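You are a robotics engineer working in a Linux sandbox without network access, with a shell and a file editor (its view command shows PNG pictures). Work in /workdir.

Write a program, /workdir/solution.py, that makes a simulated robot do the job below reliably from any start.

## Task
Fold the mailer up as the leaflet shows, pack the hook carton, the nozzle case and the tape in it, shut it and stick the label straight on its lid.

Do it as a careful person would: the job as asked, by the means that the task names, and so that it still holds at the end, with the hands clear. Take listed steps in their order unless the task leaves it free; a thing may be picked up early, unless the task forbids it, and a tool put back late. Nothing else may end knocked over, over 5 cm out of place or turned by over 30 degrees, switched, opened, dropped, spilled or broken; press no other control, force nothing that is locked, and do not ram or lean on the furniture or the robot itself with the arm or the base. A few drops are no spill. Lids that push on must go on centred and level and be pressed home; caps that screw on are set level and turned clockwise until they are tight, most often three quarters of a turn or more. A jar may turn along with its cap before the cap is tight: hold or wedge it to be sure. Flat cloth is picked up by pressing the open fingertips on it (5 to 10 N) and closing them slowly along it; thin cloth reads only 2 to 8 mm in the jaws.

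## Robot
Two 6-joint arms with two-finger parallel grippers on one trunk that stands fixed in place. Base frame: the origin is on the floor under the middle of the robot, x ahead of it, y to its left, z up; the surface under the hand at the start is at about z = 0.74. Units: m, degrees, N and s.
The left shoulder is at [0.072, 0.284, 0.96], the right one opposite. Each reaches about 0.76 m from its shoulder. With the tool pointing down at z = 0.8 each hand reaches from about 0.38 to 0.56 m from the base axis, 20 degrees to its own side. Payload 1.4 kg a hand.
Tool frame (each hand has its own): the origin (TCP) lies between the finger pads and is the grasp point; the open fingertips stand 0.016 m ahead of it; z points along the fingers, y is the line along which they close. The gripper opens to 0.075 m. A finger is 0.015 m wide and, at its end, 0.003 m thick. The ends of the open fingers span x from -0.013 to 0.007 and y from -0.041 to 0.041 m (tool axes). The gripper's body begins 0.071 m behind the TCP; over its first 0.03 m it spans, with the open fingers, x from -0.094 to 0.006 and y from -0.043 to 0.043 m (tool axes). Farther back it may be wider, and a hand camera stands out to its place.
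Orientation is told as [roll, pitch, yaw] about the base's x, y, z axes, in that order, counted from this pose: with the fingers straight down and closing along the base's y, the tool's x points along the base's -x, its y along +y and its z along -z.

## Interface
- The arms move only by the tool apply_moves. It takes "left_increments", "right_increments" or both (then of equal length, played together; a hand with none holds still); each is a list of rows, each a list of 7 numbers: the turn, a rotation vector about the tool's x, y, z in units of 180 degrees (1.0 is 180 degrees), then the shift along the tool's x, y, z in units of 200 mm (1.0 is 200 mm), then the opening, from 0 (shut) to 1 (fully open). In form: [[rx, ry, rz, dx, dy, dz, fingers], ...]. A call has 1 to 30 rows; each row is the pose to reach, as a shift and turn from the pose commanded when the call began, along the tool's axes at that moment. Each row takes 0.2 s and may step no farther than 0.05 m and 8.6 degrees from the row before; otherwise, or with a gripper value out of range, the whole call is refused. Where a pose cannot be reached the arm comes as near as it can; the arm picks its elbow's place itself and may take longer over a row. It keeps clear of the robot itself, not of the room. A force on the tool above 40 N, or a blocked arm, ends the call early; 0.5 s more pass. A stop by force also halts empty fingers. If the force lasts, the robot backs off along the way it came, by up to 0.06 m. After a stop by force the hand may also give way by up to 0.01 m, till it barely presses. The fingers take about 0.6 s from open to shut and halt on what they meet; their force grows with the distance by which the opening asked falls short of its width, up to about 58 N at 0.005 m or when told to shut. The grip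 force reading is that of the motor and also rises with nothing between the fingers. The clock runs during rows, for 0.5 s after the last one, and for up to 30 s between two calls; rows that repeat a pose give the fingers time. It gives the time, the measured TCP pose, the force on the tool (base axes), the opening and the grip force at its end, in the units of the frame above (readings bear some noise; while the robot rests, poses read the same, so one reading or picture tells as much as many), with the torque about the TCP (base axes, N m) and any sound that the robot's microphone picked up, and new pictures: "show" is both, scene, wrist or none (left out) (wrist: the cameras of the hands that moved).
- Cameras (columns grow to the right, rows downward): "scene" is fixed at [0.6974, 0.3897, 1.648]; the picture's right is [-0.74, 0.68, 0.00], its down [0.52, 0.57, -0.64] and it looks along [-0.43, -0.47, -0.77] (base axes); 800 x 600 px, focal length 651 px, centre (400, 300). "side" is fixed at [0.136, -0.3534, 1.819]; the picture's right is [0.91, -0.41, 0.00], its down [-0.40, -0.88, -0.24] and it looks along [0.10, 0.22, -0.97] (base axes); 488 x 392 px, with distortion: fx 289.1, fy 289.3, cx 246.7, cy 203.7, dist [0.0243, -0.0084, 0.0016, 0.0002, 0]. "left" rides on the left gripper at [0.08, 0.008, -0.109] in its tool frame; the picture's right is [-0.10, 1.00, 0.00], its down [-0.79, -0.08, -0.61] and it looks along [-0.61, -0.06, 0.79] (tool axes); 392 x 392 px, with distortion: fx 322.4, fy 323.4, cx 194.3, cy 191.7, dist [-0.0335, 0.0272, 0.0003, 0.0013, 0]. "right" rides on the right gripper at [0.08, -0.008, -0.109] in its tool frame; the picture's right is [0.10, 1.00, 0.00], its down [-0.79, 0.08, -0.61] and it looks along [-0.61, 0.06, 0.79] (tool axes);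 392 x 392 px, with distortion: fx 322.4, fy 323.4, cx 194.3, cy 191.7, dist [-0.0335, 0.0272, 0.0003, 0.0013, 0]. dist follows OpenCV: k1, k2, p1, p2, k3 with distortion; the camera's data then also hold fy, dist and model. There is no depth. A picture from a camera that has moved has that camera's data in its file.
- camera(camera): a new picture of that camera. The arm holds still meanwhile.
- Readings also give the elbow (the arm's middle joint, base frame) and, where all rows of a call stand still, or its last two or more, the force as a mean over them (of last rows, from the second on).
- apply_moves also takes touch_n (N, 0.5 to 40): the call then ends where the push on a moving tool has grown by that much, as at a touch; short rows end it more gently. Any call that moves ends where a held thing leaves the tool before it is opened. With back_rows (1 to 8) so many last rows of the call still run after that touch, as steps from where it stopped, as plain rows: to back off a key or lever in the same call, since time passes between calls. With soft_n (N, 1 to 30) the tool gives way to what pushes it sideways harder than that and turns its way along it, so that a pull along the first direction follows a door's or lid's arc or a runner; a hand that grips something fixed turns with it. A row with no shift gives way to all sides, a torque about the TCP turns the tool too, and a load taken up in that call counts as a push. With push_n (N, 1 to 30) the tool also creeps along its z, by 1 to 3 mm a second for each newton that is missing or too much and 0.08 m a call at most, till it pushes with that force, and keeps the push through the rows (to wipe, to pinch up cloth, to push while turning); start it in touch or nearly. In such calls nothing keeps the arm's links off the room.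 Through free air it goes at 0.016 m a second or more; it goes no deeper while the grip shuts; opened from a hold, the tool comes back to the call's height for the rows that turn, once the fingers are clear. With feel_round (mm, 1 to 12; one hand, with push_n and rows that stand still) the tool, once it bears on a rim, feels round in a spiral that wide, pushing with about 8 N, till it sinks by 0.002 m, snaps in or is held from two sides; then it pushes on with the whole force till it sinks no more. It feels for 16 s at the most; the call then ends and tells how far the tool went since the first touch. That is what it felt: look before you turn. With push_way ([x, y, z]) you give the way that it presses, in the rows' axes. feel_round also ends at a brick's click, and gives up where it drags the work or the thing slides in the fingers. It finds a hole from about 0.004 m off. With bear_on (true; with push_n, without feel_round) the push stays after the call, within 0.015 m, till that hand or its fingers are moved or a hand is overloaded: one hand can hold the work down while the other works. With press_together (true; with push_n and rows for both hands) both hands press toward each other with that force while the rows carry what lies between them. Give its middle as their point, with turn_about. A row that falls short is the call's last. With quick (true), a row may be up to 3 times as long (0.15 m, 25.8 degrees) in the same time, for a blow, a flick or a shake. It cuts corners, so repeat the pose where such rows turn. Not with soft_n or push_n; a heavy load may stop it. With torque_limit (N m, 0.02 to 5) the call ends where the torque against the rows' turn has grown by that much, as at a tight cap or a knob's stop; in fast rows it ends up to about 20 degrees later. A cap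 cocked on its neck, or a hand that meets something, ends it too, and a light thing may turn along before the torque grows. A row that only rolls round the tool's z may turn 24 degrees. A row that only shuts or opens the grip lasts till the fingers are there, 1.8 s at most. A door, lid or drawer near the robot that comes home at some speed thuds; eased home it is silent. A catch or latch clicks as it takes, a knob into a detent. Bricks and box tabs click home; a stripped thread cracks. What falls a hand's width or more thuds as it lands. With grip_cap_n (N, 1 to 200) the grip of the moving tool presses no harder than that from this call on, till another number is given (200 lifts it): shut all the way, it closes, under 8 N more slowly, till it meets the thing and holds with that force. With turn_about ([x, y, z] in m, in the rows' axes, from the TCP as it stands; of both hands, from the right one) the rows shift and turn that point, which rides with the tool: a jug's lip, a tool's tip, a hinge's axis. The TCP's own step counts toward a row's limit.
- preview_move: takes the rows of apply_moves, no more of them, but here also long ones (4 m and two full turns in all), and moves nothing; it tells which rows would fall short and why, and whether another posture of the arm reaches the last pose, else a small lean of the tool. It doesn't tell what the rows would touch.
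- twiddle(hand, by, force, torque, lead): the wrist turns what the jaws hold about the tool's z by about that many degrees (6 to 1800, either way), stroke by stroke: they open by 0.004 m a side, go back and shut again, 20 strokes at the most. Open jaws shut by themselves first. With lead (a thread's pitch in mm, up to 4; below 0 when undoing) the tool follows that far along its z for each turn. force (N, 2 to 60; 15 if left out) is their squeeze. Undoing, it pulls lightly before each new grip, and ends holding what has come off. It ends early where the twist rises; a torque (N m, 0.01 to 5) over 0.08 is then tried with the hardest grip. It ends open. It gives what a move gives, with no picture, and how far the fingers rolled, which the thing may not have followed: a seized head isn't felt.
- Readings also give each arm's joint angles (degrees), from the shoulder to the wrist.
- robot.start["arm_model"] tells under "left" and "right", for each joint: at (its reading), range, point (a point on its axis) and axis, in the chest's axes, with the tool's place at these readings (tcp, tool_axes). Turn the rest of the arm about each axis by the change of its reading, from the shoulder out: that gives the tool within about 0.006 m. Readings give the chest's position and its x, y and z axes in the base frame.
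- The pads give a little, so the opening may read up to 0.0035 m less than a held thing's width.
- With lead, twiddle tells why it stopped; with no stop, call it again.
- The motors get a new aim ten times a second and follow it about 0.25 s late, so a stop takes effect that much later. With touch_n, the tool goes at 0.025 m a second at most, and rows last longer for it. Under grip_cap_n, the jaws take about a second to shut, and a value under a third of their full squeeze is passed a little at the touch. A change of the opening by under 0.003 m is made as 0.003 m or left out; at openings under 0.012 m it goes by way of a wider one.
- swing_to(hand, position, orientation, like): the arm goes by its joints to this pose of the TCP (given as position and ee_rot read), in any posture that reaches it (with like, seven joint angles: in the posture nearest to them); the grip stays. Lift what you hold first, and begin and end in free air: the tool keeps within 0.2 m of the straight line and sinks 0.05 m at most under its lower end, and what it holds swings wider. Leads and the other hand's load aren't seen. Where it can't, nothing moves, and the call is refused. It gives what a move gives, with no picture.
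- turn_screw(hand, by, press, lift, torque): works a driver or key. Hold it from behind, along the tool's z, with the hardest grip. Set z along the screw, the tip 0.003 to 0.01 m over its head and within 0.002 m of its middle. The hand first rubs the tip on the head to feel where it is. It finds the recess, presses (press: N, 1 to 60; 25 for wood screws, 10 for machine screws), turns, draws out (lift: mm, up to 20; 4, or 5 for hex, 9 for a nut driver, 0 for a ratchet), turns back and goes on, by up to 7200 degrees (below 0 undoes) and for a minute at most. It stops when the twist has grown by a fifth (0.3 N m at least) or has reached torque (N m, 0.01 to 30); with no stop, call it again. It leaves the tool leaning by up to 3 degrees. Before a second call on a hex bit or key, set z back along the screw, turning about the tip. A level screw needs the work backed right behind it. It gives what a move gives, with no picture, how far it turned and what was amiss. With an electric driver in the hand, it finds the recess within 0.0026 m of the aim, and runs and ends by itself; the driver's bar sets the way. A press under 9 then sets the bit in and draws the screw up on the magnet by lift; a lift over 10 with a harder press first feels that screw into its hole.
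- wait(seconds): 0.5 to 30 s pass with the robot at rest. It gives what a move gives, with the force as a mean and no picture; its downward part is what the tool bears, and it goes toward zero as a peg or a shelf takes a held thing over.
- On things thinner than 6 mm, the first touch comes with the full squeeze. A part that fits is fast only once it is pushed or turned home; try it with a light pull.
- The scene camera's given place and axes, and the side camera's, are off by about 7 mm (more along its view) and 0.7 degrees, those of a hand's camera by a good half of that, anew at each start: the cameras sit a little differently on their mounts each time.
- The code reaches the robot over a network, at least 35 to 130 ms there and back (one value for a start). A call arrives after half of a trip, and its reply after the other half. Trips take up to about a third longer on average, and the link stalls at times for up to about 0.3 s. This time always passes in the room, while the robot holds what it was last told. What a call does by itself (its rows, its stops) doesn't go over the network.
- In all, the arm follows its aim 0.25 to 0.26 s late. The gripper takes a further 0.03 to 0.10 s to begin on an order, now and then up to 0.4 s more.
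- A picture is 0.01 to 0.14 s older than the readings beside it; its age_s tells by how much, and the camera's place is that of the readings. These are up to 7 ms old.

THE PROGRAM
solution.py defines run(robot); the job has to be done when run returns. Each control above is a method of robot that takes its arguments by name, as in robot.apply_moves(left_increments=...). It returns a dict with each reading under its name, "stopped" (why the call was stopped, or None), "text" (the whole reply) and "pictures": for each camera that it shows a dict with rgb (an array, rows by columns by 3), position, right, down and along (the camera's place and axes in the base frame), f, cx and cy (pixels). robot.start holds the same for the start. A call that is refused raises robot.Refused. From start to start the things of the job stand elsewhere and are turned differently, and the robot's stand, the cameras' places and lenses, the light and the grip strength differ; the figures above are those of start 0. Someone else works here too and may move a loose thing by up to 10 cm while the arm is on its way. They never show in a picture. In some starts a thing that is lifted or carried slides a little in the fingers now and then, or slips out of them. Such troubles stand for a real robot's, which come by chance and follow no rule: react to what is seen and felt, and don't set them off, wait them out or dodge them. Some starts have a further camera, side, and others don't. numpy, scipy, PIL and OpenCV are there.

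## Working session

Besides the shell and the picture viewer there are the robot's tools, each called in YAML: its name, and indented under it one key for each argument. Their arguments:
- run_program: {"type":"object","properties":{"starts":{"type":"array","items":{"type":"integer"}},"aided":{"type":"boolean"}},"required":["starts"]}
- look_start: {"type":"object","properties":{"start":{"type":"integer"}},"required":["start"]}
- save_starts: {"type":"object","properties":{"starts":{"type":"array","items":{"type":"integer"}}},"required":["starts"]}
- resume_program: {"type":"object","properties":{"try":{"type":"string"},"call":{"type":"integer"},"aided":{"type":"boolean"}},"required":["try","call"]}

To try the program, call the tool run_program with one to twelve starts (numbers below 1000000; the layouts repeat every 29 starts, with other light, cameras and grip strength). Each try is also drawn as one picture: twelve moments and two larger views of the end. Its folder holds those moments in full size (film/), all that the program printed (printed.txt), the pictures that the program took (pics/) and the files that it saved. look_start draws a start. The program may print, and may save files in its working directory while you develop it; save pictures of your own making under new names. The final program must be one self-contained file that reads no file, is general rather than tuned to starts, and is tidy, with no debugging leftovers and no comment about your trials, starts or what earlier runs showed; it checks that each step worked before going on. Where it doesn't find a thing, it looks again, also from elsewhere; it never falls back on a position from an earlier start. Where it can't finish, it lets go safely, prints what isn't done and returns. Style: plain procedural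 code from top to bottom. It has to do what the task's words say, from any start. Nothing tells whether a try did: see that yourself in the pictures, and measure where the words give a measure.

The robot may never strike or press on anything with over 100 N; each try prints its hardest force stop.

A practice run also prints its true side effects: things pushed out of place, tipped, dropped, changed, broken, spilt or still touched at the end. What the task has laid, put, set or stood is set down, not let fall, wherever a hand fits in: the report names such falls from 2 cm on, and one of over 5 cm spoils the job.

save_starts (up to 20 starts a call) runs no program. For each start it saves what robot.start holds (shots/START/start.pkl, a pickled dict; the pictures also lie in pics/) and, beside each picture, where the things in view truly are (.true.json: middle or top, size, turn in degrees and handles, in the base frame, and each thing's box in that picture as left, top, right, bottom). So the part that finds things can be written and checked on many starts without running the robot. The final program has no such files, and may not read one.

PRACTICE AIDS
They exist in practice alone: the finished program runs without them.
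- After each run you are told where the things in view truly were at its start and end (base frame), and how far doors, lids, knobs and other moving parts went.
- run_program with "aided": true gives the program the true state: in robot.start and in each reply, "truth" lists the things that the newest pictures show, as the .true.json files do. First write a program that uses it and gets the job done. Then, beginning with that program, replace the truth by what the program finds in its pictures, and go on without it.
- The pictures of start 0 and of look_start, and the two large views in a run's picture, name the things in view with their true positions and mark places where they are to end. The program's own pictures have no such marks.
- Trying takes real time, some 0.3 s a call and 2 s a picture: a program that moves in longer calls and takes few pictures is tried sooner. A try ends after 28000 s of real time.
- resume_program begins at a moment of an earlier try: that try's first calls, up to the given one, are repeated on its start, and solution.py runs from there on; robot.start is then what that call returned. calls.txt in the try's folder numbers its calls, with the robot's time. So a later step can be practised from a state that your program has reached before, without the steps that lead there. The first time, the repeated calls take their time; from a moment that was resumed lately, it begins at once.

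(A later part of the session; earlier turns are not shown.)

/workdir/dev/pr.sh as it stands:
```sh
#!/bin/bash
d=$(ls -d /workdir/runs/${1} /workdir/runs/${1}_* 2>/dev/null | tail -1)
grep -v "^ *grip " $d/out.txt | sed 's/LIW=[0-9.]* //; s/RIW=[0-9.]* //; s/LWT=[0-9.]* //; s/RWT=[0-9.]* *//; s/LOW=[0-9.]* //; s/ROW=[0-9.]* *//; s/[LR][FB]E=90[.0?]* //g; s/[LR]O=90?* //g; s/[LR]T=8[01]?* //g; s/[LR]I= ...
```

run_program:
  starts: [118,123,117,126,67,129,137,141,142,143]
  aided: true

```text
start 118: the program ran to its end; ended at 914 s after 687 calls; force stops 0; side effects: none; picture: runs/130_start118/film.png
truly, at the start (base frame, m): mailer middle [0.318, -0.106, 0.741], turned -92.0 degrees; hook carton middle [0.529, -0.416, 0.752], turned -64.0 degrees; mailer inside top [0.322, -0.106, 0.743], turned -92.0 degrees; nozzle case middle [0.455, -0.446, 0.752], turned -74.0 degrees; tape middle [0.381, -0.476, 0.752], turned 112.0 degrees; label middle [0.363, 0.265, 0.815], turned -107.0 degrees; mailer left front ear middle [0.237, 0.011, 0.741], turned to -0.0 degrees (shut 90.0, open 0.0); mailer left outer wall middle [0.322, 0.02, 0.741], turned to -0.0 degrees (shut 90.0, open 0.0); mailer front wall middle [0.232, -0.103, 0.741], turned to 0.0 degrees (shut 90.0, open 0.0); mailer right inner wall middle [0.311, -0.303, 0.741], turned to 0.0 degrees (shut 90.0, open 0.0); mailer left wall top middle [0.324, 0.056, 0.741], turned to 0.0 degrees (shut 90.0, open 0.0); mailer right wall top middle [0.312, -0.268, 0.741], turned to 0.0 degrees (shut 90.0, open 0.0); order tray middle [0.455, -0.446, 0.746], turned -68.0 degrees; mailer left inner wall middle [0.325, 0.091, 0.741], turned to 0.0 degrees (shut 90.0, open 0.0); mailer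 left back ear middle [0.407, 0.004, 0.741], turned to 0.0 degrees (shut 90.0, open 0.0); mailer back wall middle [0.404, -0.109, 0.741], turned to -0.0 degrees (shut 90.0, open 0.0)
truly, at the end (base frame, m): label middle [0.407, -0.096, 0.806], turned -107.0 degrees; label feeder middle [0.403, 0.253, 0.777], turned -108.0 degrees; mailer right wall top middle [0.386, -0.164, 0.807], turned to 81.9 degrees (shut 90.0, open 0.0); order tray middle [0.455, -0.446, 0.746], turned -68.0 degrees; mailer right outer wall middle [0.385, -0.167, 0.774], turned to 89.6 degrees (shut 90.0, open 0.0); mailer right inner wall middle [0.387, -0.161, 0.776], turned to 97.4 degrees (shut 90.0, open 0.0); mailer right lid wing middle [0.39, -0.157, 0.78], turned to 89.1 degrees (shut 90.0, open 0.0); mailer lid middle [0.412, -0.078, 0.804], turned to 91.5 degrees (shut 90.0, open 0.0); mailer front wall middle [0.36, -0.062, 0.774], turned to 89.3 degrees (shut 90.0, open 0.0); mailer tuck flap middle [0.363, -0.063, 0.773], turned to 88.1 degrees (shut 90.0, open 0.0); mailer back wall middle [0.463, -0.093, 0.774], turned to 91.1 degrees (shut 90.0, open 0.0); mailer left wall top middle [0.438, 0.009, 0.807], turned to 80.9 degrees (shut 90.0, open 0.0); mailer left outer wall middle [0.439, 0.012, 0.774], turned to 89.6 degrees (shut 90.0, open 0.0); mailer left lid wing middle [0.437, 0.001, 0.78], turned to 89.1 degrees (shut 90.0, open 0.0)
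truly, parts that move: mailer left front ear turns from 90 (shut) to 0 (open) degrees: -0 at the start, -0 to 141.5 on the way, 89.5 at the end; mailer left outer wall turns from 90 (shut) to 0 (open) degrees: -0 at the start, -0 to 92.7 on the way, 89.6 at the end; mailer front wall turns from 90 (shut) to 0 (open) degrees: 0 at the start, -0.1 to 114.3 on the way, 89.3 at the end; mailer right inner wall turns from 90 (shut) to 0 (open) degrees: 0 at the start, -0.1 to 108 on the way, 97.4 at the end; mailer left wall top turns from 90 (shut) to 0 (open) degrees: 0 at the start, 0 to 99.1 on the way, 80.9 at the end; mailer right wall top turns from 90 (shut) to 0 (open) degrees: 0 at the start, 0 to 99.1 on the way, 81.9 at the end; mailer left inner wall turns from 90 (shut) to 0 (open) degrees: 0 at the start, 0 to 109.6 on the way, 98.4 at the end; mailer left back ear turns from 90 (shut) to 0 (open) degrees: 0 at the start, -0.3 to 137.4 on the way, 89.5 at the end
1 228; 2 343; 3 425; 4 494; 5 601; 6 648; 7 687;

start 123: the program ran to its end; ended at 949 s after 713 calls; force stops 0; side effects: none; picture: runs/130_start123/film.png
truly, at the start (base frame, m): mailer middle [0.407, -0.069, 0.741], turned -59.0 degrees; hook carton middle [0.518, -0.391, 0.752], turned 102.0 degrees; mailer inside top [0.411, -0.067, 0.743], turned -59.0 degrees; nozzle case middle [0.597, -0.38, 0.752], turned 92.0 degrees; tape middle [0.676, -0.368, 0.752], turned -82.0 degrees; label middle [0.419, 0.359, 0.815], turned -86.0 degrees; mailer left wall top middle [0.323, 0.069, 0.741], turned to 0.0 degrees (shut 90.0, open 0.0); mailer left front ear middle [0.275, -0.016, 0.741], turned to -0.0 degrees (shut 90.0, open 0.0); mailer left inner wall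 middle [0.304, 0.099, 0.741], turned to 0.0 degrees (shut 90.0, open 0.0); mailer left outer wall middle [0.342, 0.039, 0.741], turned to -0.0 degrees (shut 90.0, open 0.0); mailer left back ear middle [0.421, 0.073, 0.741], turned to 0.0 degrees (shut 90.0, open 0.0); mailer front wall middle [0.334, -0.114, 0.741], turned to 0.0 degrees (shut 90.0, open 0.0); mailer back wall middle [0.481, -0.024, 0.741], turned to -0.0 degrees (shut 90.0, open 0.0); mailer left lid wing middle [0.498, 0.111, 0.741], turned to 0.0 degrees (shut 90.0, open 0.0); mailer lid middle [0.554, 0.02, 0.741], turned to -0.0 degrees (shut 90.0, open 0.0); mailer right front ear middle [0.394, -0.21, 0.741], turned to -0.0 degrees (shut 90.0, open 0.0)
truly, at the end (base frame, m): label middle [0.412, -0.064, 0.806], turned -105.0 degrees; label feeder middle [0.457, 0.362, 0.777], turned -86.0 degrees; mailer right wall top middle [0.394, -0.132, 0.807], turned to 81.4 degrees (shut 90.0, open 0.0); mailer right outer wall middle [0.393, -0.135, 0.774], turned to 89.6 degrees (shut 90.0, open 0.0); mailer right inner wall middle [0.395, -0.128, 0.776], turned to 97.9 degrees (shut 90.0, open 0.0); order tray middle [0.597, -0.38, 0.746], turned 98.0 degrees; mailer lid middle [0.419, -0.045, 0.804], turned to 91.4 degrees (shut 90.0, open 0.0); mailer left wall top middle [0.443, 0.042, 0.807], turned to 80.2 degrees (shut 90.0, open 0.0); mailer front wall middle [0.366, -0.031, 0.774], turned to 89.3 degrees (shut 90.0, open 0.0); mailer left outer wall middle [0.444, 0.045, 0.774], turned to 89.7 degrees (shut 90.0, open 0.0)
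truly, parts that move: mailer left wall top turns from 90 (shut) to 0 (open) degrees: 0 at the start, 0 to 98.9 on the way, 80.2 at the end; mailer left front ear turns from 90 (shut) to 0 (open) degrees: -0 at the start, -0 to 139.3 on the way, 89.5 at the end; mailer left inner wall turns from 90 (shut) to 0 (open) degrees: 0 at the start, 0 to 108.5 on the way, 99.1 at the end; mailer left outer wall turns from 90 (shut) to 0 (open) degrees: -0 at the start, -0 to 92.6 on the way, 89.7 at the end; mailer left back ear turns from 90 (shut) to 0 (open) degrees: 0 at the start, 0 to 135.7 on the way, 89.5 at the end; mailer front wall turns from 90 (shut) to 0 (open) degrees: 0 at the start, 0 to 113.7 on the way, 89.3 at the end; mailer back wall turns from 90 (shut) to 0 (open) degrees: -0 at the start, -0.1 to 139.2 on the way, 91.1 at the end; mailer left lid wing turns from 90 (shut) to 0 (open) degrees: 0 at the start, 0 to 157.4 on the way, 89.1 at the end
1 216; 2 328; 3 413; 4 521; 5 628; 6 675; 7 713;

start 117: the program ran to its end; ended at 868 s after 655 calls; force stops 0; side effects: none; picture: runs/130_start117/film.png
truly, at the start (base frame, m): mailer middle [0.438, -0.13, 0.741], turned -101.0 degrees; hook carton middle [0.455, -0.489, 0.752], turned 142.0 degrees; mailer inside top [0.441, -0.13, 0.743], turned -101.0 degrees; nozzle case middle [0.508, -0.429, 0.752], turned 132.0 degrees; tape middle [0.562, -0.37, 0.752], turned -42.0 degrees; label middle [0.423, 0.315, 0.815], turned -117.0 degrees; mailer left front ear middle [0.377, -0.001, 0.741], turned to -0.0 degrees (shut 90.0, open 0.0); mailer front wall middle [0.353, -0.113, 0.741], turned to 0.0 degrees (shut 90.0, open 0.0); mailer left outer wall middle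 [0.462, -0.006, 0.741], turned to -0.0 degrees (shut 90.0, open 0.0); mailer left wall top middle [0.469, 0.029, 0.741], turned to 0.0 degrees (shut 90.0, open 0.0); mailer left inner wall middle [0.476, 0.064, 0.741], turned to 0.0 degrees (shut 90.0, open 0.0); mailer right front ear middle [0.332, -0.224, 0.741], turned to -0.0 degrees (shut 90.0, open 0.0); mailer left back ear middle [0.543, -0.035, 0.741], turned to 0.0 degrees (shut 90.0, open 0.0); mailer right outer wall middle [0.413, -0.253, 0.741], turned to -0.0 degrees (shut 90.0, open 0.0); mailer back wall middle [0.523, -0.147, 0.741], turned to -0.0 degrees (shut 90.0, open 0.0); mailer right wall top middle [0.406, -0.288, 0.741], turned to 0.0 degrees (shut 90.0, open 0.0)
truly, at the end (base frame, m): label middle [0.411, -0.096, 0.806], turned -105.0 degrees; label feeder middle [0.457, 0.298, 0.777], turned -117.0 degrees; mailer right wall top middle [0.391, -0.166, 0.807], turned to 81.1 degrees (shut 90.0, open 0.0); mailer right outer wall middle [0.391, -0.17, 0.774], turned to 89.6 degrees (shut 90.0, open 0.0); mailer right lid wing middle [0.395, -0.159, 0.78], turned to 89.1 degrees (shut 90.0, open 0.0); order tray middle [0.508, -0.429, 0.746], turned 138.0 degrees; mailer lid middle [0.415, -0.079, 0.804], turned to 91.5 degrees (shut 90.0, open 0.0); mailer front wall middle [0.362, -0.065, 0.774], turned to 89.3 degrees (shut 90.0, open 0.0); mailer back wall middle [0.466, -0.093, 0.774], turned to 91.1 degrees (shut 90.0, open 0.0); mailer left wall top middle [0.438, 0.008, 0.807], turned to 80.8 degrees (shut 90.0, open 0.0); mailer left outer wall middle [0.439, 0.011, 0.774], turned to 89.6 degrees (shut 90.0, open 0.0); mailer left lid wing middle [0.437, 0.0, 0.78], turned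 to 89.1 degrees (shut 90.0, open 0.0); mailer left inner wall middle [0.437, 0.004, 0.776], turned to 98.4 degrees (shut 90.0, open 0.0)
truly, parts that move: mailer left front ear turns from 90 (shut) to 0 (open) degrees: -0 at the start, -0 to 137.9 on the way, 89.5 at the end; mailer front wall turns from 90 (shut) to 0 (open) degrees: 0 at the start, 0 to 112.6 on the way, 89.3 at the end; mailer left outer wall turns from 90 (shut) to 0 (open) degrees: -0 at the start, -0 to 93.3 on the way, 89.6 at the end; mailer left wall top turns from 90 (shut) to 0 (open) degrees: 0 at the start, 0 to 99.2 on the way, 80.8 at the end; mailer left inner wall turns from 90 (shut) to 0 (open) degrees: 0 at the start, 0 to 111.1 on the way, 98.4 at the end; mailer right front ear turns from 90 (shut) to 0 (open) degrees: -0 at the start, -0 to 140.7 on the way, 89.5 at the end; mailer left back ear turns from 90 (shut) to 0 (open) degrees: 0 at the start, 0 to 135.9 on the way, 89.5 at the end; mailer right outer wall turns from 90 (shut) to 0 (open) degrees: -0 at the start, -0 to 91.2 on the way, 89.6 at the end
1 194; 2 309; 3 391; 4 460; 5 567; 6 616; 7 655;

start 126: the program ran to its end; ended at 864 s after 671 calls; force stops 0; side effects: none; picture: runs/130_start126/film.png
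truly, at the start (base frame, m): mailer middle [0.43, -0.177, 0.741], turned -101.0 degrees; hook carton middle [0.544, -0.429, 0.752], turned 69.0 degrees; mailer inside top [0.433, -0.178, 0.743], turned -101.0 degrees; nozzle case middle [0.616, -0.463, 0.752], turned 59.0 degrees; tape middle [0.688, -0.497, 0.752], turned -115.0 degrees; label middle [0.461, 0.259, 0.815], turned -101.0 degrees; mailer right front ear middle [0.324, -0.272, 0.741], turned to -0.0 degrees (shut 90.0, open 0.0); mailer right wall top middle [0.398, -0.336, 0.741], turned to 0.0 degrees (shut 90.0, open 0.0); mailer right inner wall middle [0.391, -0.37, 0.741], turned to 0.0 degrees (shut 90.0, open 0.0); mailer right outer wall middle [0.405, -0.301, 0.741], turned to -0.0 degrees (shut 90.0, open 0.0); mailer left front ear middle [0.369, -0.049, 0.741], turned to -0.0 degrees (shut 90.0, open 0.0); mailer right back ear middle [0.49, -0.306, 0.741], turned to 0.0 degrees (shut 90.0, open 0.0); mailer front wall middle [0.345, -0.16, 0.741], turned to 0.0 degrees (shut 90.0, open 0.0); mailer left wall top middle [0.462, -0.019, 0.741], turned to 0.0 degrees (shut 90.0, open 0.0); mailer left outer wall middle [0.455, -0.054, 0.741], turned to -0.0 degrees (shut 90.0, open 0.0); mailer left inner wall middle [0.469, 0.016, 0.741], turned to 0.0 degrees (shut 90.0, open 0.0)
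truly, at the end (base frame, m): mailer middle [0.31, 0.078, 0.795], turned -161.0 degrees; mailer inside top [0.311, 0.076, 0.791], turned -161.0 degrees; nozzle case middle [0.308, 0.065, 0.774], turned 109.0 degrees; tape middle [0.262, 0.049, 0.767], turned -162.0 degrees; label middle [0.461, 0.259, 0.815], turned -101.0 degrees; mailer tuck flap middle [0.372, -0.101, 0.766], turned to 60.1 degrees (shut 90.0, open 0.0); mailer right lid wing middle [0.25, -0.072, 0.748], turned to 11.2 degrees (shut 90.0, open 0.0); mailer right wall top middle [0.246, -0.013, 0.8], turned to 82.4 degrees (shut 90.0, open 0.0); mailer lid middle [0.35, -0.037, 0.744], turned to -6.0 degrees (shut 90.0, open 0.0); mailer right inner wall middle [0.24, 0.018, 0.798], turned to 97.0 degrees (shut 90.0, open 0.0); mailer right outer wall middle [0.233, 0.016, 0.798], turned to 89.6 degrees (shut 90.0, open 0.0); mailer left lid wing middle [0.428, -0.011, 0.767], turned to 88.7 degrees (shut 90.0, open 0.0); mailer front wall middle [0.32, 0.051, 0.852], turned to 89.4 degrees (shut 90.0, open 0.0); label feeder middle [0.498, 0.252, 0.777], turned -101.0 degrees; mailer back wall middle [0.322, 0.043, 0.744], turned to 89.5 degrees (shut 90.0, open 0.0); mailer left wall top middle [0.417, 0.045, 0.8], turned to 81.3 degrees (shut 90.0, open 0.0)
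truly, parts that move: mailer right front ear turns from 90 (shut) to 0 (open) degrees: -0 at the start, -0 to 141.9 on the way, 89.5 at the end; mailer right wall top turns from 90 (shut) to 0 (open) degrees: 0 at the start, 0 to 98.9 on the way, 82.4 at the end; mailer right inner wall turns from 90 (shut) to 0 (open) degrees: 0 at the start, -0.1 to 108.8 on the way, 97 at the end; mailer right outer wall turns from 90 (shut) to 0 (open) degrees: -0 at the start, -0 to 90.4 on the way, 89.6 at the end; mailer left front ear turns from 90 (shut) to 0 (open) degrees: -0 at the start, -0 to 139.5 on the way, 89.5 at the end; mailer right back ear turns from 90 (shut) to 0 (open) degrees: 0 at the start, -11.4 to 134.6 on the way, 89.5 at the end; mailer front wall turns from 90 (shut) to 0 (open) degrees: 0 at the start, 0 to 113.5 on the way, 89.4 at the end; mailer left wall top turns from 90 (shut) to 0 (open) degrees: 0 at the start, 0 to 99.1 on the way, 81.3 at the end
1 225; 2 341; 3 424; 4 493; 5 602; FAILED the mailer is not seen as it should be

start 67: the program ran to its end; ended at 882 s after 645 calls; force stops 0; side effects: none; picture: runs/130_start67/film.png
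truly, at the start (base frame, m): mailer middle [0.456, -0.051, 0.741], turned -86.0 degrees; hook carton middle [0.54, -0.325, 0.752], turned 17.0 degrees; mailer inside top [0.46, -0.05, 0.743], turned -86.0 degrees; nozzle case middle [0.559, -0.403, 0.752], turned 7.0 degrees; tape middle [0.578, -0.481, 0.752], turned -167.0 degrees; label middle [0.523, 0.37, 0.815], turned -92.0 degrees; mailer left front ear middle [0.363, 0.056, 0.741], turned to -0.0 degrees (shut 90.0, open 0.0); mailer front wall middle [0.37, -0.057, 0.741], turned to 0.0 degrees (shut 90.0, open 0.0); mailer left outer wall middle [0.447, 0.075, 0.741], turned to -0.0 degrees (shut 90.0, open 0.0); mailer left wall top middle [0.444, 0.111, 0.741], turned to 0.0 degrees (shut 90.0, open 0.0); mailer left inner wall middle [0.441, 0.146, 0.741], turned to 0.0 degrees (shut 90.0, open 0.0); mailer right front ear middle [0.38, -0.171, 0.741], turned to -0.0 degrees (shut 90.0, open 0.0); mailer left back ear middle [0.532, 0.069, 0.741], turned to 0.0 degrees (shut 90.0, open 0.0); mailer back wall middle [0.543, -0.044, 0.741], turned to -0.0 degrees (shut 90.0, open 0.0); mailer right outer wall middle [0.466, -0.176, 0.741], turned to -0.0 degrees (shut 90.0, open 0.0); mailer right wall top middle [0.469, -0.212, 0.741], turned to 0.0 degrees (shut 90.0, open 0.0)
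truly, at the end (base frame, m): mailer middle [0.42, -0.013, 0.741], turned -106.0 degrees; hook carton middle [0.446, 0.032, 0.751], turned -15.0 degrees; mailer inside top [0.424, -0.014, 0.743], turned -106.0 degrees; nozzle case middle [0.43, -0.01, 0.751], turned -15.0 degrees; tape middle [0.411, -0.064, 0.751], turned -165.0 degrees; label middle [0.415, -0.029, 0.806], turned -106.0 degrees; mailer right wall top middle [0.396, -0.1, 0.807], turned to 81.4 degrees (shut 90.0, open 0.0); label feeder middle [0.562, 0.369, 0.777], turned -92.0 degrees; order tray middle [0.559, -0.403, 0.746], turned 13.0 degrees; mailer right outer wall middle [0.395, -0.103, 0.774], turned to 89.6 degrees (shut 90.0, open 0.0); mailer right front ear middle [0.366, -0.092, 0.773], turned to 89.5 degrees (shut 90.0, open 0.0); mailer right inner wall middle [0.397, -0.097, 0.776], turned to 97.9 degrees (shut 90.0, open 0.0); mailer right lid wing middle [0.399, -0.093, 0.78], turned to 89.1 degrees (shut 90.0, open 0.0); mailer right back ear middle [0.424, -0.108, 0.772], turned to 89.5 degrees (shut 90.0, open 0.0); mailer left front ear middle [0.415, 0.082, 0.773], turned to 89.5 degrees (shut 90.0, open 0.0); mailer left wall top middle [0.444, 0.074, 0.807], turned to 80.4 degrees (shut 90.0, open 0.0)
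truly, parts that move: mailer left front ear turns from 90 (shut) to 0 (open) degrees: -0 at the start, -0 to 140.6 on the way, 89.5 at the end; mailer front wall turns from 90 (shut) to 0 (open) degrees: 0 at the start, -0.3 to 113.5 on the way, 89.3 at the end; mailer left outer wall turns from 90 (shut) to 0 (open) degrees: -0 at the start, -0 to 93 on the way, 89.7 at the end; mailer left wall top turns from 90 (shut) to 0 (open) degrees: 0 at the start, 0 to 98.6 on the way, 80.4 at the end; mailer left inner wall turns from 90 (shut) to 0 (open) degrees: 0 at the start, 0 to 110.9 on the way, 98.9 at the end; mailer right front ear turns from 90 (shut) to 0 (open) degrees: -0 at the start, -0 to 141.1 on the way, 89.5 at the end; mailer left back ear turns from 90 (shut) to 0 (open) degrees: 0 at the start, 0 to 134.1 on the way, 89.5 at the end; mailer back wall turns from 90 (shut) to 0 (open) degrees: -0 at the start, -0.1 to 137.9 on the way, 91.1 at the end
1 202; 2 309; 3 387; 4 462; 5 560; 6 607; 7 645;

start 129: the program ran to its end; ended at 950 s after 845 calls; force stops 1, the hardest at 47 N; side effects: none; picture: runs/130_start129/film.png
truly, at the start (base frame, m): mailer middle [0.357, -0.136, 0.741], turned -105.0 degrees; hook carton middle [0.55, -0.423, 0.752], turned -78.0 degrees; mailer inside top [0.361, -0.137, 0.743], turned -105.0 degrees; nozzle case middle [0.47, -0.435, 0.752], turned -88.0 degrees; tape middle [0.391, -0.446, 0.752], turned 98.0 degrees; label middle [0.415, 0.241, 0.815], turned -89.0 degrees; mailer right inner wall middle [0.307, -0.327, 0.741], turned to 0.0 degrees (shut 90.0, open 0.0); mailer right wall top middle [0.316, -0.293, 0.741], turned to 0.0 degrees (shut 90.0, open 0.0);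 mailer left front ear middle [0.304, -0.004, 0.741], turned to -0.0 degrees (shut 90.0, open 0.0); mailer right outer wall middle [0.325, -0.258, 0.741], turned to -0.0 degrees (shut 90.0, open 0.0); mailer front wall middle [0.274, -0.114, 0.741], turned to 0.0 degrees (shut 90.0, open 0.0); mailer right front ear middle [0.246, -0.224, 0.741], turned to -0.0 degrees (shut 90.0, open 0.0); mailer left outer wall middle [0.39, -0.014, 0.741], turned to -0.0 degrees (shut 90.0, open 0.0); mailer right back ear middle [0.41, -0.268, 0.741], turned to 0.0 degrees (shut 90.0, open 0.0); mailer left wall top middle [0.399, 0.02, 0.741], turned to 0.0 degrees (shut 90.0, open 0.0); mailer left inner wall middle [0.408, 0.054, 0.741], turned to 0.0 degrees (shut 90.0, open 0.0)
truly, at the end (base frame, m): mailer middle [0.413, 0.083, 0.742], turned -47.0 degrees; hook carton middle [0.386, 0.121, 0.752], turned 44.0 degrees; label middle [0.415, 0.241, 0.815], turned -89.0 degrees; mailer left wall top middle [0.352, 0.149, 0.809], turned to 81.5 degrees (shut 90.0, open 0.0); label feeder middle [0.452, 0.242, 0.777], turned -89.0 degrees; order tray middle [0.47, -0.435, 0.746], turned -82.0 degrees; mailer left outer wall middle [0.349, 0.152, 0.776], turned to 89.6 degrees (shut 90.0, open 0.0); mailer tuck flap middle [0.453, 0.119, 0.941], turned to 0.0 degrees (shut 90.0, open 0.0); mailer lid middle [0.453, 0.119, 0.86], turned to -0.8 degrees (shut 90.0, open 0.0); mailer back wall middle [0.452, 0.12, 0.775], turned to 90.6 degrees (shut 90.0, open 0.0); mailer front wall middle [0.373, 0.046, 0.774], turned to 89.4 degrees (shut 90.0, open 0.0); mailer right lid wing middle [0.529, 0.046, 0.859], turned to -14.5 degrees (shut 90.0, open 0.0); mailer right wall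 top middle [0.475, 0.017, 0.807], turned to 82.7 degrees (shut 90.0, open 0.0); mailer right inner wall middle [0.472, 0.02, 0.775], turned to 96.6 degrees (shut 90.0, open 0.0)
truly, parts that move: mailer right inner wall turns from 90 (shut) to 0 (open) degrees: 0 at the start, 0 to 110.2 on the way, 96.6 at the end; mailer right wall top turns from 90 (shut) to 0 (open) degrees: 0 at the start, 0 to 99 on the way, 82.7 at the end; mailer left front ear turns from 90 (shut) to 0 (open) degrees: -0 at the start, -0 to 141.4 on the way, 89.5 at the end; mailer right outer wall turns from 90 (shut) to 0 (open) degrees: -0 at the start, -0 to 90.4 on the way, 89.6 at the end; mailer front wall turns from 90 (shut) to 0 (open) degrees: 0 at the start, 0 to 114.1 on the way, 89.4 at the end; mailer right front ear turns from 90 (shut) to 0 (open) degrees: -0 at the start, -0 to 141 on the way, 89.5 at the end; mailer left outer wall turns from 90 (shut) to 0 (open) degrees: -0 at the start, -0 to 93.2 on the way, 89.6 at the end; mailer right back ear turns from 90 (shut) to 0 (open) degrees: 0 at the start, -11.1 to 135.2 on the way, 89.5 at the end
1 232; 2 359; 3 442; FAILED the tape does not get into the mailer

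start 137: the program ran to its end; ended at 849 s after 589 calls; force stops 1, the hardest at 43 N; side effects: none; picture: runs/130_start137/film.png
truly, at the start (base frame, m): mailer middle [0.261, -0.103, 0.741], turned -90.0 degrees; hook carton middle [0.291, -0.421, 0.752], turned 118.0 degrees; mailer inside top [0.265, -0.103, 0.743], turned -90.0 degrees; nozzle case middle [0.364, -0.388, 0.752], turned 108.0 degrees; tape middle [0.437, -0.355, 0.752], turned -66.0 degrees; label middle [0.33, 0.307, 0.815], turned -122.0 degrees; mailer left outer wall middle [0.26, 0.023, 0.741], turned to -0.0 degrees (shut 90.0, open 0.0); mailer left wall top middle [0.26, 0.058, 0.741], turned to 0.0 degrees (shut 90.0, open 0.0); mailer left back ear middle [0.345, 0.011, 0.741], turned to 0.0 degrees (shut 90.0, open 0.0); mailer left front ear middle [0.175, 0.01, 0.741], turned to -0.0 degrees (shut 90.0, open 0.0); mailer left inner wall middle [0.26, 0.094, 0.741], turned to 0.0 degrees (shut 90.0, open 0.0); mailer back wall middle [0.348, -0.103, 0.741], turned to -0.0 degrees (shut 90.0, open 0.0); mailer front wall middle [0.175, -0.104, 0.741], turned to 0.0 degrees (shut 90.0, open 0.0); mailer left lid wing middle [0.432, 0.003, 0.741], turned to 0.0 degrees (shut 90.0, open 0.0); mailer lid middle [0.432, -0.103, 0.741], turned to -0.0 degrees (shut 90.0, open 0.0); mailer right inner wall middle [0.262, -0.301, 0.741], turned to 0.0 degrees (shut 90.0, open 0.0)
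truly, at the end (base frame, m): mailer middle [0.416, -0.085, 0.741], turned -108.0 degrees; hook carton middle [0.441, -0.037, 0.751], turned 160.0 degrees; mailer inside top [0.419, -0.087, 0.743], turned -108.0 degrees; nozzle case middle [0.425, -0.079, 0.751], turned 159.0 degrees; tape middle [0.409, -0.135, 0.751], turned -75.0 degrees; label middle [0.41, -0.102, 0.806], turned -108.0 degrees; label feeder middle [0.363, 0.287, 0.777], turned -123.0 degrees; order tray middle [0.364, -0.388, 0.746], turned 114.0 degrees; mailer right wall top middle [0.388, -0.171, 0.807], turned to 83.0 degrees (shut 90.0, open 0.0); mailer right outer wall middle [0.387, -0.175, 0.774], turned to 89.6 degrees (shut 90.0, open 0.0); mailer right inner wall middle [0.389, -0.168, 0.775], turned to 96.3 degrees (shut 90.0, open 0.0); mailer right lid wing middle [0.392, -0.164, 0.78], turned to 89.1 degrees (shut 90.0, open 0.0); mailer lid middle [0.416, -0.086, 0.804], turned to 91.4 degrees (shut 90.0, open 0.0); mailer front wall middle [0.364, -0.069, 0.774], turned to 89.3 degrees (shut 90.0, open 0.0); mailer tuck flap middle [0.367, -0.07, 0.773], turned to 88.2 degrees (shut 90.0, open 0.0); mailer back wall middle [0.466, -0.102, 0.774], turned to 91.1 degrees (shut 90.0, open 0.0)
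truly, parts that move: mailer left outer wall turns from 90 (shut) to 0 (open) degrees: -0 at the start, -0 to 92.2 on the way, 89.6 at the end; mailer left wall top turns from 90 (shut) to 0 (open) degrees: 0 at the start, 0 to 99.1 on the way, 81.6 at the end; mailer left back ear turns from 90 (shut) to 0 (open) degrees: 0 at the start, -1.4 to 136.6 on the way, 89.5 at the end; mailer left front ear turns from 90 (shut) to 0 (open) degrees: -0 at the start, -0.7 to 144.4 on the way, 89.5 at the end; mailer left inner wall turns from 90 (shut) to 0 (open) degrees: 0 at the start, 0 to 109.9 on the way, 97.7 at the end; mailer back wall turns from 90 (shut) to 0 (open) degrees: -0 at the start, -0.1 to 140 on the way, 91.1 at the end; mailer front wall turns from 90 (shut) to 0 (open) degrees: 0 at the start, 0 to 116.8 on the way, 89.3 at the end; mailer left lid wing turns from 90 (shut) to 0 (open) degrees: 0 at the start, 0 to 159.4 on the way, 89.1 at the end
1 147; 2 266; 3 346; 4 409; 5 507; 6 552; 7 589;

start 141: the program ran to its end; ended at 198 s after 151 calls; force stops 6, the hardest at 68 N; side effects: none; picture: runs/130_start141/film.png
truly, at the start (base frame, m): mailer middle [0.3, -0.016, 0.741], turned -96.0 degrees; hook carton middle [0.365, -0.471, 0.752], turned -153.0 degrees; mailer inside top [0.304, -0.016, 0.743], turned -96.0 degrees; nozzle case middle [0.334, -0.398, 0.752], turned -163.0 degrees; tape middle [0.302, -0.324, 0.752], turned 23.0 degrees; label middle [0.37, 0.38, 0.815], turned -97.0 degrees; mailer front wall middle [0.214, -0.006, 0.741], turned to 0.0 degrees (shut 90.0, open 0.0); mailer back wall middle [0.386, -0.025, 0.741], turned to -0.0 degrees (shut 90.0, open 0.0); mailer left front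 ear middle [0.228, 0.107, 0.741], turned to -0.0 degrees (shut 90.0, open 0.0); mailer left outer wall middle [0.314, 0.11, 0.741], turned to -0.0 degrees (shut 90.0, open 0.0); mailer right front ear middle [0.202, -0.119, 0.741], turned to -0.0 degrees (shut 90.0, open 0.0); mailer right outer wall middle [0.286, -0.141, 0.741], turned to -0.0 degrees (shut 90.0, open 0.0); mailer left wall top middle [0.318, 0.145, 0.741], turned to 0.0 degrees (shut 90.0, open 0.0); mailer left back ear middle [0.397, 0.088, 0.741], turned to 0.0 degrees (shut 90.0, open 0.0); mailer right back ear middle [0.372, -0.138, 0.741], turned to 0.0 degrees (shut 90.0, open 0.0); mailer right wall top middle [0.282, -0.176, 0.741], turned to 0.0 degrees (shut 90.0, open 0.0)
truly, at the end (base frame, m): mailer middle [0.424, 0.081, 0.742], turned -73.0 degrees; hook carton middle [0.365, -0.471, 0.752], turned -153.0 degrees; mailer inside top [0.428, 0.083, 0.743], turned -73.0 degrees; nozzle case middle [0.334, -0.398, 0.752], turned -163.0 degrees; tape middle [0.302, -0.324, 0.752], turned 23.0 degrees; label middle [0.37, 0.38, 0.815], turned -97.0 degrees; mailer right front ear middle [0.376, -0.052, 0.749], turned to 17.2 degrees (shut 90.0, open 0.0); mailer left front ear middle [0.309, 0.164, 0.742], turned to 1.1 degrees (shut 90.0, open 0.0); mailer front wall middle [0.342, 0.056, 0.742], turned to -0.0 degrees (shut 90.0, open 0.0); mailer right outer wall middle [0.462, -0.039, 0.742], turned to 0.4 degrees (shut 90.0, open 0.0); mailer right wall top middle [0.472, -0.073, 0.742], turned to 1.1 degrees (shut 90.0, open 0.0); mailer left outer wall middle [0.386, 0.202, 0.742], turned to 0.0 degrees (shut 90.0, open 0.0); mailer right inner wall middle [0.483, -0.107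, 0.743], turned to 0.1 degrees (shut 90.0, open 0.0); mailer left wall top middle [0.375, 0.236, 0.742], turned to -0.0 degrees (shut 90.0, open 0.0); mailer right back ear middle [0.513, -0.009, 0.773], turned to 9.2 degrees (shut 90.0, open 0.0); mailer left back ear middle [0.449, 0.209, 0.771], turned to -1.1 degrees (shut 90.0, open 0.0)
truly, parts that move: mailer front wall turns from 90 (shut) to 0 (open) degrees: 0 at the start, 0 to 0.3 on the way, -0 at the end; mailer back wall turns from 90 (shut) to 0 (open) degrees: -0 at the start, -0 to 139.4 on the way, 75.2 at the end; mailer left front ear turns from 90 (shut) to 0 (open) degrees: -0 at the start, -0 to 1.1 on the way, 1.1 at the end; mailer left outer wall turns from 90 (shut) to 0 (open) degrees: -0 at the start, -0 to -0 on the way, 0 at the end; mailer right front ear turns from 90 (shut) to 0 (open) degrees: -0 at the start, -0 to 43.6 on the way, 17.2 at the end; mailer right outer wall turns from 90 (shut) to 0 (open) degrees: -0 at the start, -0 to 2.6 on the way, 0.4 at the end; mailer left wall top turns from 90 (shut) to 0 (open) degrees: 0 at the start, 0 to 0 on the way, -0 at the end; mailer left back ear turns from 90 (shut) to 0 (open) degrees: 0 at the start, -1.2 to 0 on the way, -1.1 at the end
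FAILED too many stops

start 142: the program ran to its end; ended at 889 s after 630 calls; force stops 0; side effects: none; picture: runs/130_start142/film.png
truly, at the start (base frame, m): mailer middle [0.412, 0.009, 0.741], turned -106.0 degrees; hook carton middle [0.422, -0.289, 0.752], turned 48.0 degrees; mailer inside top [0.416, 0.008, 0.743], turned -106.0 degrees; nozzle case middle [0.477, -0.347, 0.752], turned 38.0 degrees; tape middle [0.533, -0.404, 0.752], turned -136.0 degrees; label middle [0.461, 0.378, 0.815], turned -75.0 degrees; label feeder middle [0.497, 0.387, 0.777], turned -75.0 degrees; mailer left inner wall middle [0.465, 0.199, 0.741], turned to 0.0 degrees (shut 90.0, open 0.0); mailer left front ear middle [0.361, 0.142, 0.741], turned to -0.0 degrees (shut 90.0, open 0.0); order tray middle [0.477, -0.347, 0.746], turned 44.0 degrees; mailer left wall top middle [0.456, 0.165, 0.741], turned to 0.0 degrees (shut 90.0, open 0.0); mailer left outer wall middle [0.446, 0.131, 0.741], turned to -0.0 degrees (shut 90.0, open 0.0); mailer right inner wall middle [0.358, -0.18, 0.741], turned to 0.0 degrees (shut 90.0, open 0.0)
truly, at the end (base frame, m): mailer middle [0.42, -0.028, 0.741], turned -107.0 degrees; hook carton middle [0.448, 0.019, 0.751], turned -18.0 degrees; mailer inside top [0.424, -0.029, 0.743], turned -107.0 degrees; nozzle case middle [0.433, -0.025, 0.751], turned -19.0 degrees; tape middle [0.413, -0.076, 0.751], turned -139.0 degrees; label middle [0.415, -0.046, 0.806], turned -106.0 degrees; label feeder middle [0.497, 0.387, 0.777], turned -75.0 degrees; order tray middle [0.478, -0.346, 0.746], turned 44.0 degrees; mailer right wall top middle [0.394, -0.115, 0.807], turned to 83.7 degrees (shut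 90.0, open 0.0); mailer right outer wall middle [0.393, -0.118, 0.774], turned to 89.6 degrees (shut 90.0, open 0.0); mailer right front ear middle [0.365, -0.106, 0.773], turned to 89.5 degrees (shut 90.0, open 0.0); mailer right inner wall middle [0.395, -0.111, 0.775], turned to 95.6 degrees (shut 90.0, open 0.0); mailer right lid wing middle [0.397, -0.107, 0.78], turned to 89.1 degrees (shut 90.0, open 0.0); mailer right back ear middle [0.422, -0.123, 0.772], turned to 89.5 degrees (shut 90.0, open 0.0); mailer left front ear middle [0.417, 0.067, 0.773], turned to 89.5 degrees (shut 90.0, open 0.0); mailer left wall top middle [0.446, 0.058, 0.807], turned to 80.8 degrees (shut 90.0, open 0.0)
truly, parts that move: mailer left inner wall turns from 90 (shut) to 0 (open) degrees: 0 at the start, 0 to 107.5 on the way, 98.5 at the end; mailer left front ear turns from 90 (shut) to 0 (open) degrees: -0 at the start, -0 to 140.7 on the way, 89.5 at the end; mailer left wall top turns from 90 (shut) to 0 (open) degrees: 0 at the start, 0 to 99.1 on the way, 80.8 at the end; mailer left outer wall turns from 90 (shut) to 0 (open) degrees: -0 at the start, -0 to 92.5 on the way, 89.6 at the end; mailer right inner wall turns from 90 (shut) to 0 (open) degrees: 0 at the start, -0.1 to 108.2 on the way, 95.6 at the end; mailer right wall top turns from 90 (shut) to 0 (open) degrees: 0 at the start, 0 to 99.2 on the way, 83.7 at the end; mailer right outer wall turns from 90 (shut) to 0 (open) degrees: -0 at the start, -1.3 to 91.7 on the way, 89.6 at the end; mailer right front ear turns from 90 (shut) to 0 (open) degrees: -0 at the start, -0 to 141.5 on the way, 89.5 at the end
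1 189; 2 291; 3 368; 4 441; 5 539; 6 587; 7 630;

start 143: the program ran to its end; ended at 861 s after 632 calls; force stops 0; side effects: none; picture: runs/130_start143/film.png
truly, at the start (base frame, m): mailer middle [0.309, -0.046, 0.741], turned -94.0 degrees; hook carton middle [0.555, -0.405, 0.752], turned -151.0 degrees; mailer inside top [0.313, -0.046, 0.743], turned -94.0 degrees; nozzle case middle [0.522, -0.332, 0.752], turned -161.0 degrees; tape middle [0.488, -0.259, 0.752], turned 25.0 degrees; label middle [0.332, 0.389, 0.815], turned -97.0 degrees; mailer left front ear middle [0.231, 0.073, 0.741], turned to -0.0 degrees (shut 90.0, open 0.0); mailer left outer wall middle [0.316, 0.08, 0.741], turned to -0.0 degrees (shut 90.0, open 0.0); mailer left wall top middle [0.319, 0.116, 0.741], turned to 0.0 degrees (shut 90.0, open 0.0); mailer front wall middle [0.223, -0.041, 0.741], turned to 0.0 degrees (shut 90.0, open 0.0); mailer left inner wall middle [0.321, 0.151, 0.741], turned to 0.0 degrees (shut 90.0, open 0.0); mailer right inner wall middle [0.297, -0.243, 0.741], turned to 0.0 degrees (shut 90.0, open 0.0); mailer left back ear middle [0.401, 0.062, 0.741], turned to 0.0 degrees (shut 90.0, open 0.0); mailer right wall top middle [0.299, -0.207, 0.741], turned to 0.0 degrees (shut 90.0, open 0.0); mailer back wall middle [0.395, -0.051, 0.741], turned to -0.0 degrees (shut 90.0, open 0.0); mailer right outer wall middle [0.301, -0.172, 0.741], turned to -0.0 degrees (shut 90.0, open 0.0)
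truly, at the end (base frame, m): mailer middle [0.428, -0.013, 0.741], turned -105.0 degrees; hook carton middle [0.455, 0.035, 0.751], turned 165.0 degrees; mailer inside top [0.432, -0.014, 0.743], turned -105.0 degrees; nozzle case middle [0.443, -0.011, 0.751], turned 161.0 degrees; tape middle [0.426, -0.061, 0.751], turned 6.0 degrees; label middle [0.425, -0.027, 0.806], turned -105.0 degrees; label feeder middle [0.37, 0.385, 0.777], turned -97.0 degrees; order tray middle [0.522, -0.332, 0.746], turned -155.0 degrees; mailer right wall top middle [0.404, -0.1, 0.807], turned to 82.2 degrees (shut 90.0, open 0.0); mailer right outer wall middle [0.403, -0.103, 0.774], turned to 89.6 degrees (shut 90.0, open 0.0); mailer right front ear middle [0.375, -0.092, 0.773], turned to 89.5 degrees (shut 90.0, open 0.0); mailer right inner wall middle [0.405, -0.096, 0.775], turned to 97.1 degrees (shut 90.0, open 0.0); mailer right lid wing middle [0.407, -0.093, 0.78], turned to 89.1 degrees (shut 90.0, open 0.0); mailer right back ear middle [0.433, -0.108, 0.772], turned to 89.5 degrees (shut 90.0, open 0.0); mailer left front ear middle [0.422, 0.082, 0.773], turned to 89.5 degrees (shut 90.0, open 0.0); mailer left wall top middle [0.452, 0.074, 0.807], turned to 81.6 degrees (shut 90.0, open 0.0)
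truly, parts that move: mailer left front ear turns from 90 (shut) to 0 (open) degrees: -0 at the start, -0 to 142.2 on the way, 89.5 at the end; mailer left outer wall turns from 90 (shut) to 0 (open) degrees: -0 at the start, -0 to 91.3 on the way, 89.6 at the end; mailer left wall top turns from 90 (shut) to 0 (open) degrees: 0 at the start, 0 to 99.2 on the way, 81.6 at the end; mailer front wall turns from 90 (shut) to 0 (open) degrees: 0 at the start, -0.3 to 110.8 on the way, 89.3 at the end; mailer left inner wall turns from 90 (shut) to 0 (open) degrees: 0 at the start, -0.1 to 111 on the way, 97.7 at the end; mailer right inner wall turns from 90 (shut) to 0 (open) degrees: 0 at the start, -0.1 to 108 on the way, 97.1 at the end; mailer left back ear turns from 90 (shut) to 0 (open) degrees: 0 at the start, 0 to 134.4 on the way, 89.5 at the end; mailer right wall top turns from 90 (shut) to 0 (open) degrees: 0 at the start, -0.1 to 98.9 on the way, 82.2 at the end
1 191; 2 297; 3 378; 4 445; 5 543; 6 591; 7 632;
```

```bash
cd /workdir; cat dev/sec.sh; echo; sed -n '/CK 0/,$p' runs/130_start141/out.txt | cut -c1-190; echo ------; sed -n '/CK 3/,$p' runs/130_start129/out.txt | cut -c1-170
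```

```text
#!/bin/bash
# section of a run's log after checkpoint $2 (up to the next one, or $3 more)
/workdir/dev/pr.sh $1 | awk -v a="CK $2 " -v b="CK $(( $2 + ${3:-1} )) " 'index($0,a)==1{p=1} p{print} index($0,b)==1{exit}' | sed 's/\[ /[/g; s/ \]/]/g; s/\. / /g; s/\.\]/]/g'

CK 0 call 61 t 75.5 wall 149
take_ear:5 c66 t84 (297 -1 -3) moved -0 -1 0 err [-0.4 -1.  -0.2] tilt 0.6 sh 0.96 
take_ear:7 c76 t94 (297 1 -3) moved 0 1 -0 err [-0.6  0.4 -0.2] tilt 0.6 sh 0.92 
lift: floor -0.0 held 15.5
ear r tip [  92.1 -106.3   20.3] lag [0.1 0.  2.5] rot [0.4 0.1 0.2] F [ 3.1 -2.3  2.2] op 2.1 
raise_back_wall:7 c101 t131 (356 60 -15) moved 5 7 0 err [-0.7 -0.6 -0.1] tilt 0.5 sh 0.90 back=25/24 RBE=27/24
ear r tip [  80.8 -104.1   34.7] lag [-1.9  3.5  4.3] rot [ 1.   0.9 -0.4] F [2.3 0.8 1.8] op 2.1 
raise_back_wall:21 c115 t160 (421 64 16) moved -6 11 -0 err [-0.4 -0.7 -0. ] tilt 0.2 sh 0.89 back=75/75 RBE=11/9 RW=-9/-12
take_ear:5 c120 t164 (421 64 16) moved 0 -0 -0 err [-0.5 -0.6 -0.4] tilt 0.5 sh 0.92 
take_ear:7 c130 t173 (421 65 16) moved 0 0 -0 err [-0.3 -0.1 -0.2] tilt 0.5 sh 0.90 
lift: floor 0.5 held 13.0
STOP stopped in row 2 (right hand): the force on the tool passed its limit 
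SHORT stopped in row 2 (right hand): the force on the tool passed its limit at 40 N (the readings are from after the stop); the commanded pose is now the measured one []
STOP stopped in row 3 (right hand): the force on the tool passed its limit 
SHORT stopped in row 3 (right hand): the force on the tool passed its limit at 40 N (the readings are from after the stop); the commanded pose is now the measured one []
STOP stopped in row 2 (right hand): the force on the tool passed its limit 
SHORT stopped in row 2 (right hand): the force on the tool passed its limit at 61 N (the readings are from after the stop); the commanded pose is now the measured one []
take_ear:20 c147 t192 (422 64 15) moved 1 -0 -0 err [ 0.1 -0.1  0.1] tilt 0.6 sh 0.86 RFE=22/17
STOP stopped in row 3 (right hand): the force on the tool passed its limit 
SHORT stopped in row 3 (right hand): the force on the tool passed its limit at 50 N (the readings are from after the stop); the commanded pose is now the measured one []
STOP stopped in row 4 (right hand): the force on the tool passed its limit 
SHORT stopped in row 4 (right hand): the force on the tool passed its limit at 40 N (the readings are from after the stop); the commanded pose is now the measured one []
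STOP stopped in row 2 (right hand): the force on the tool passed its limit 
SHORT stopped in row 2 (right hand): the force on the tool passed its limit at 68 N (the readings are from after the stop); the commanded pose is now the measured one []
take_ear:20 c151 t198 (422 64 15) moved 0 0 0 err [ 0.1 -0.1  0.1] tilt 0.6 sh 0.86 RFE=22/17
FAILED too many stops
------
CK 3 call 442 t 572.4 wall 1492
search hook carton 0.81
close look 0.86 [ 4. -6.  0.]
  spot error [ 0.4 -4.6] -2
gripped 32 False r tip [ 145.5 -412.9    9.5] lag [ 1.5  0.  -0.5] rot [-0.1 -0.3 -0.1] F [ 2.4 -0.3  1.6] op 47.2 
down r tip [ 6.7 49.5 14.4] lag [ 0.1 -0.5  1.4] rot [-0.3 -0.1  0.2] F [-0.2 -1.6  6.6] op 47.2 
seen_inside:2 c464 t604 (399 -12 -1) moved 2 3 -1 err [ 2.3  0.8 -0.1] tilt 0.9 sh 0.94 
packed hook carton 0.82 [ 9.1 50.2]
  items  hook 9 47 11 y0 t0
search nozzle case 0.82
close look 0.92 [ 2. -4. -5.]
  spot error [ 0.5 -3.2] -2
gripped 32 False r tip [  67.8 -431.1   10. ] lag [ 0.3 -0.6  0. ] rot [ 0.  -0.1 -0. ] F [ 1.7 -0.8  1.2] op 39.8 
down r tip [ 6.5 -1.2 13.5] lag [-0.1 -1.2  0.5] rot [ 0.1 -0.2 -0.1] F [-0.1 -0.5  1.7] op 39.8 
seen_inside:2 c487 t640 (399 -11 -1) moved -0 1 -0 err [ 2.1  0.7 -0.2] tilt 0.9 sh 0.93 
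packed nozzle case 0.88 [ 4.  -1.9]
  items  hook 9 49 11 y-1 t0 nozz 3 -4 11 y1 t0
search tape 0.63
close look 0.88 [-1. -5.  0.]
  spot error [-1.4 -2.8] 82
gripped 32 False r tip [  -7.7 -442.5    9.6] lag [ 1.4  0.5 -0.4] rot [ 0.1 -0.   0.1] F [-0.4  1.   0.4] op 48.0 
down r tip [  6.4 -50.1  24.2] lag [-0.2 -0.1 11.2] rot [-0.7 -0.6  0.6] F [-9.7 -0.6 30.4] op 48.0 
seen_inside:2 c510 t671 (399 -11 -1) moved 0 -0 0 err [ 2.1  0.7 -0.2] tilt 1.0 sh 0.93 
packed tape 0.28 [  2.9 -48. ]
  items  hook 9 49 11 y-1 t0 nozz 7 -3 11 y0 t0 tape 3 -51 11 y-57 t0
search tape 0.45
search tape 0.46
search tape 0.45
search tape 0.51
close look 0.30 [2. 5. 0.]
search tape 0.44
search tape 0.46
search tape 0.45
search tape 0.52
close look 0.30 [1. 6. 0.]
search tape 0.45
search tape 0.46
search tape 0.45
search tape 0.51
close look 0.29 [2. 5. 0.]
search tape 0.45
search tape 0.46
search tape 0.45
search tape 0.49
search tape 0.64
close look 0.31 [ 2. -1.  0.]
search tape 0.45
search tape 0.45
search tape 0.45
search tape 0.49
search tape 0.63
  spot error [ 0.5 -0.7] 57
gripped 32 False r tip [  7.1 -48.7  10.3] lag [1.8 0.9 0.3] rot [ 0.4 -0.4 -0.2] F [ 0.2  0.7 -0.3] op 9.0 
search tape 0.00
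search tape 0.00
search tape 0.00
search tape 0.61
close look 0.68 [0. 4. 0.]
  spot error [3.2 2.4] 30
gripped 32 False r tip [32.   9.  23.7] lag [12.7 12.2 13.7] rot [ 3.4 -2.9 -0.4] F [ 0.9 -3.1 10.3] op 61.2 
STOP out of reach
SHORT out of reach ["right hand out of reach, approached as far as the arm can: row 1 (row 1: the arm can't take that pose from this posture; short by 0.0 m and 5.0 degre
search tape 0.00
search tape 0.00
search tape 0.00
search tape 0.56
close look 0.44 [4. 5. 0.]
search tape 0.00
search tape 0.00
search tape 0.00
search tape 0.55
close look 0.39 [4. 4. 0.]
search tape 0.00
search tape 0.00
search tape 0.00
search tape 0.59
close look 0.50 [4. 5. 0.]
search tape 0.00
search tape 0.00
search tape 0.00
search tape 0.51
close look 0.44 [4. 5. 0.]
search tape 0.00
search tape 0.00
search tape 0.00
search tape 0.55
  spot error [ 3.  -1.5] 31
gripped 32 False r tip [36.8 37.3 19.2] lag [ 0.  17.1  9.2] rot [ 7.9 -2.5  0.8] F [-2.5 -8.6 25.8] op 63.6 
search tape 0.00
search tape 0.00
search tape 0.00
search tape 0.49
search tape 0.66
close look 0.43 [6. 5. 0.]
search tape 0.00
search tape 0.00
search tape 0.00
search tape 0.40
search tape 0.68
close look 0.36 [4. 5. 0.]
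search tape 0.00
search tape 0.00
search tape 0.00
search tape 0.43
search tape 0.68
close look 0.45 [3. 5. 0.]
search tape 0.00
search tape 0.00
search tape 0.00
search tape 0.45
search tape 0.65
close look 0.44 [4. 6. 0.]
search tape 0.00
search tape 0.00
search tape 0.00
search tape 0.40
search tape 0.64
  spot error [-0.3 -0.3] 22
STOP stopped in row 4 (right hand): the force on the tool passed its limit 
SHORT stopped in row 4 (right hand): the force on the tool passed its limit at 47 N (the readings are from after the stop); the commanded pose is now the measured one []
gripped 32 False r tip [45.6 52.7 15.6] lag [-8.4 -0.9  5.6] rot [0.3 2.  1. ] F [ -5.7 -14.9  30.8] op 70.6 
FAILED the tape does not get into the mailer
```

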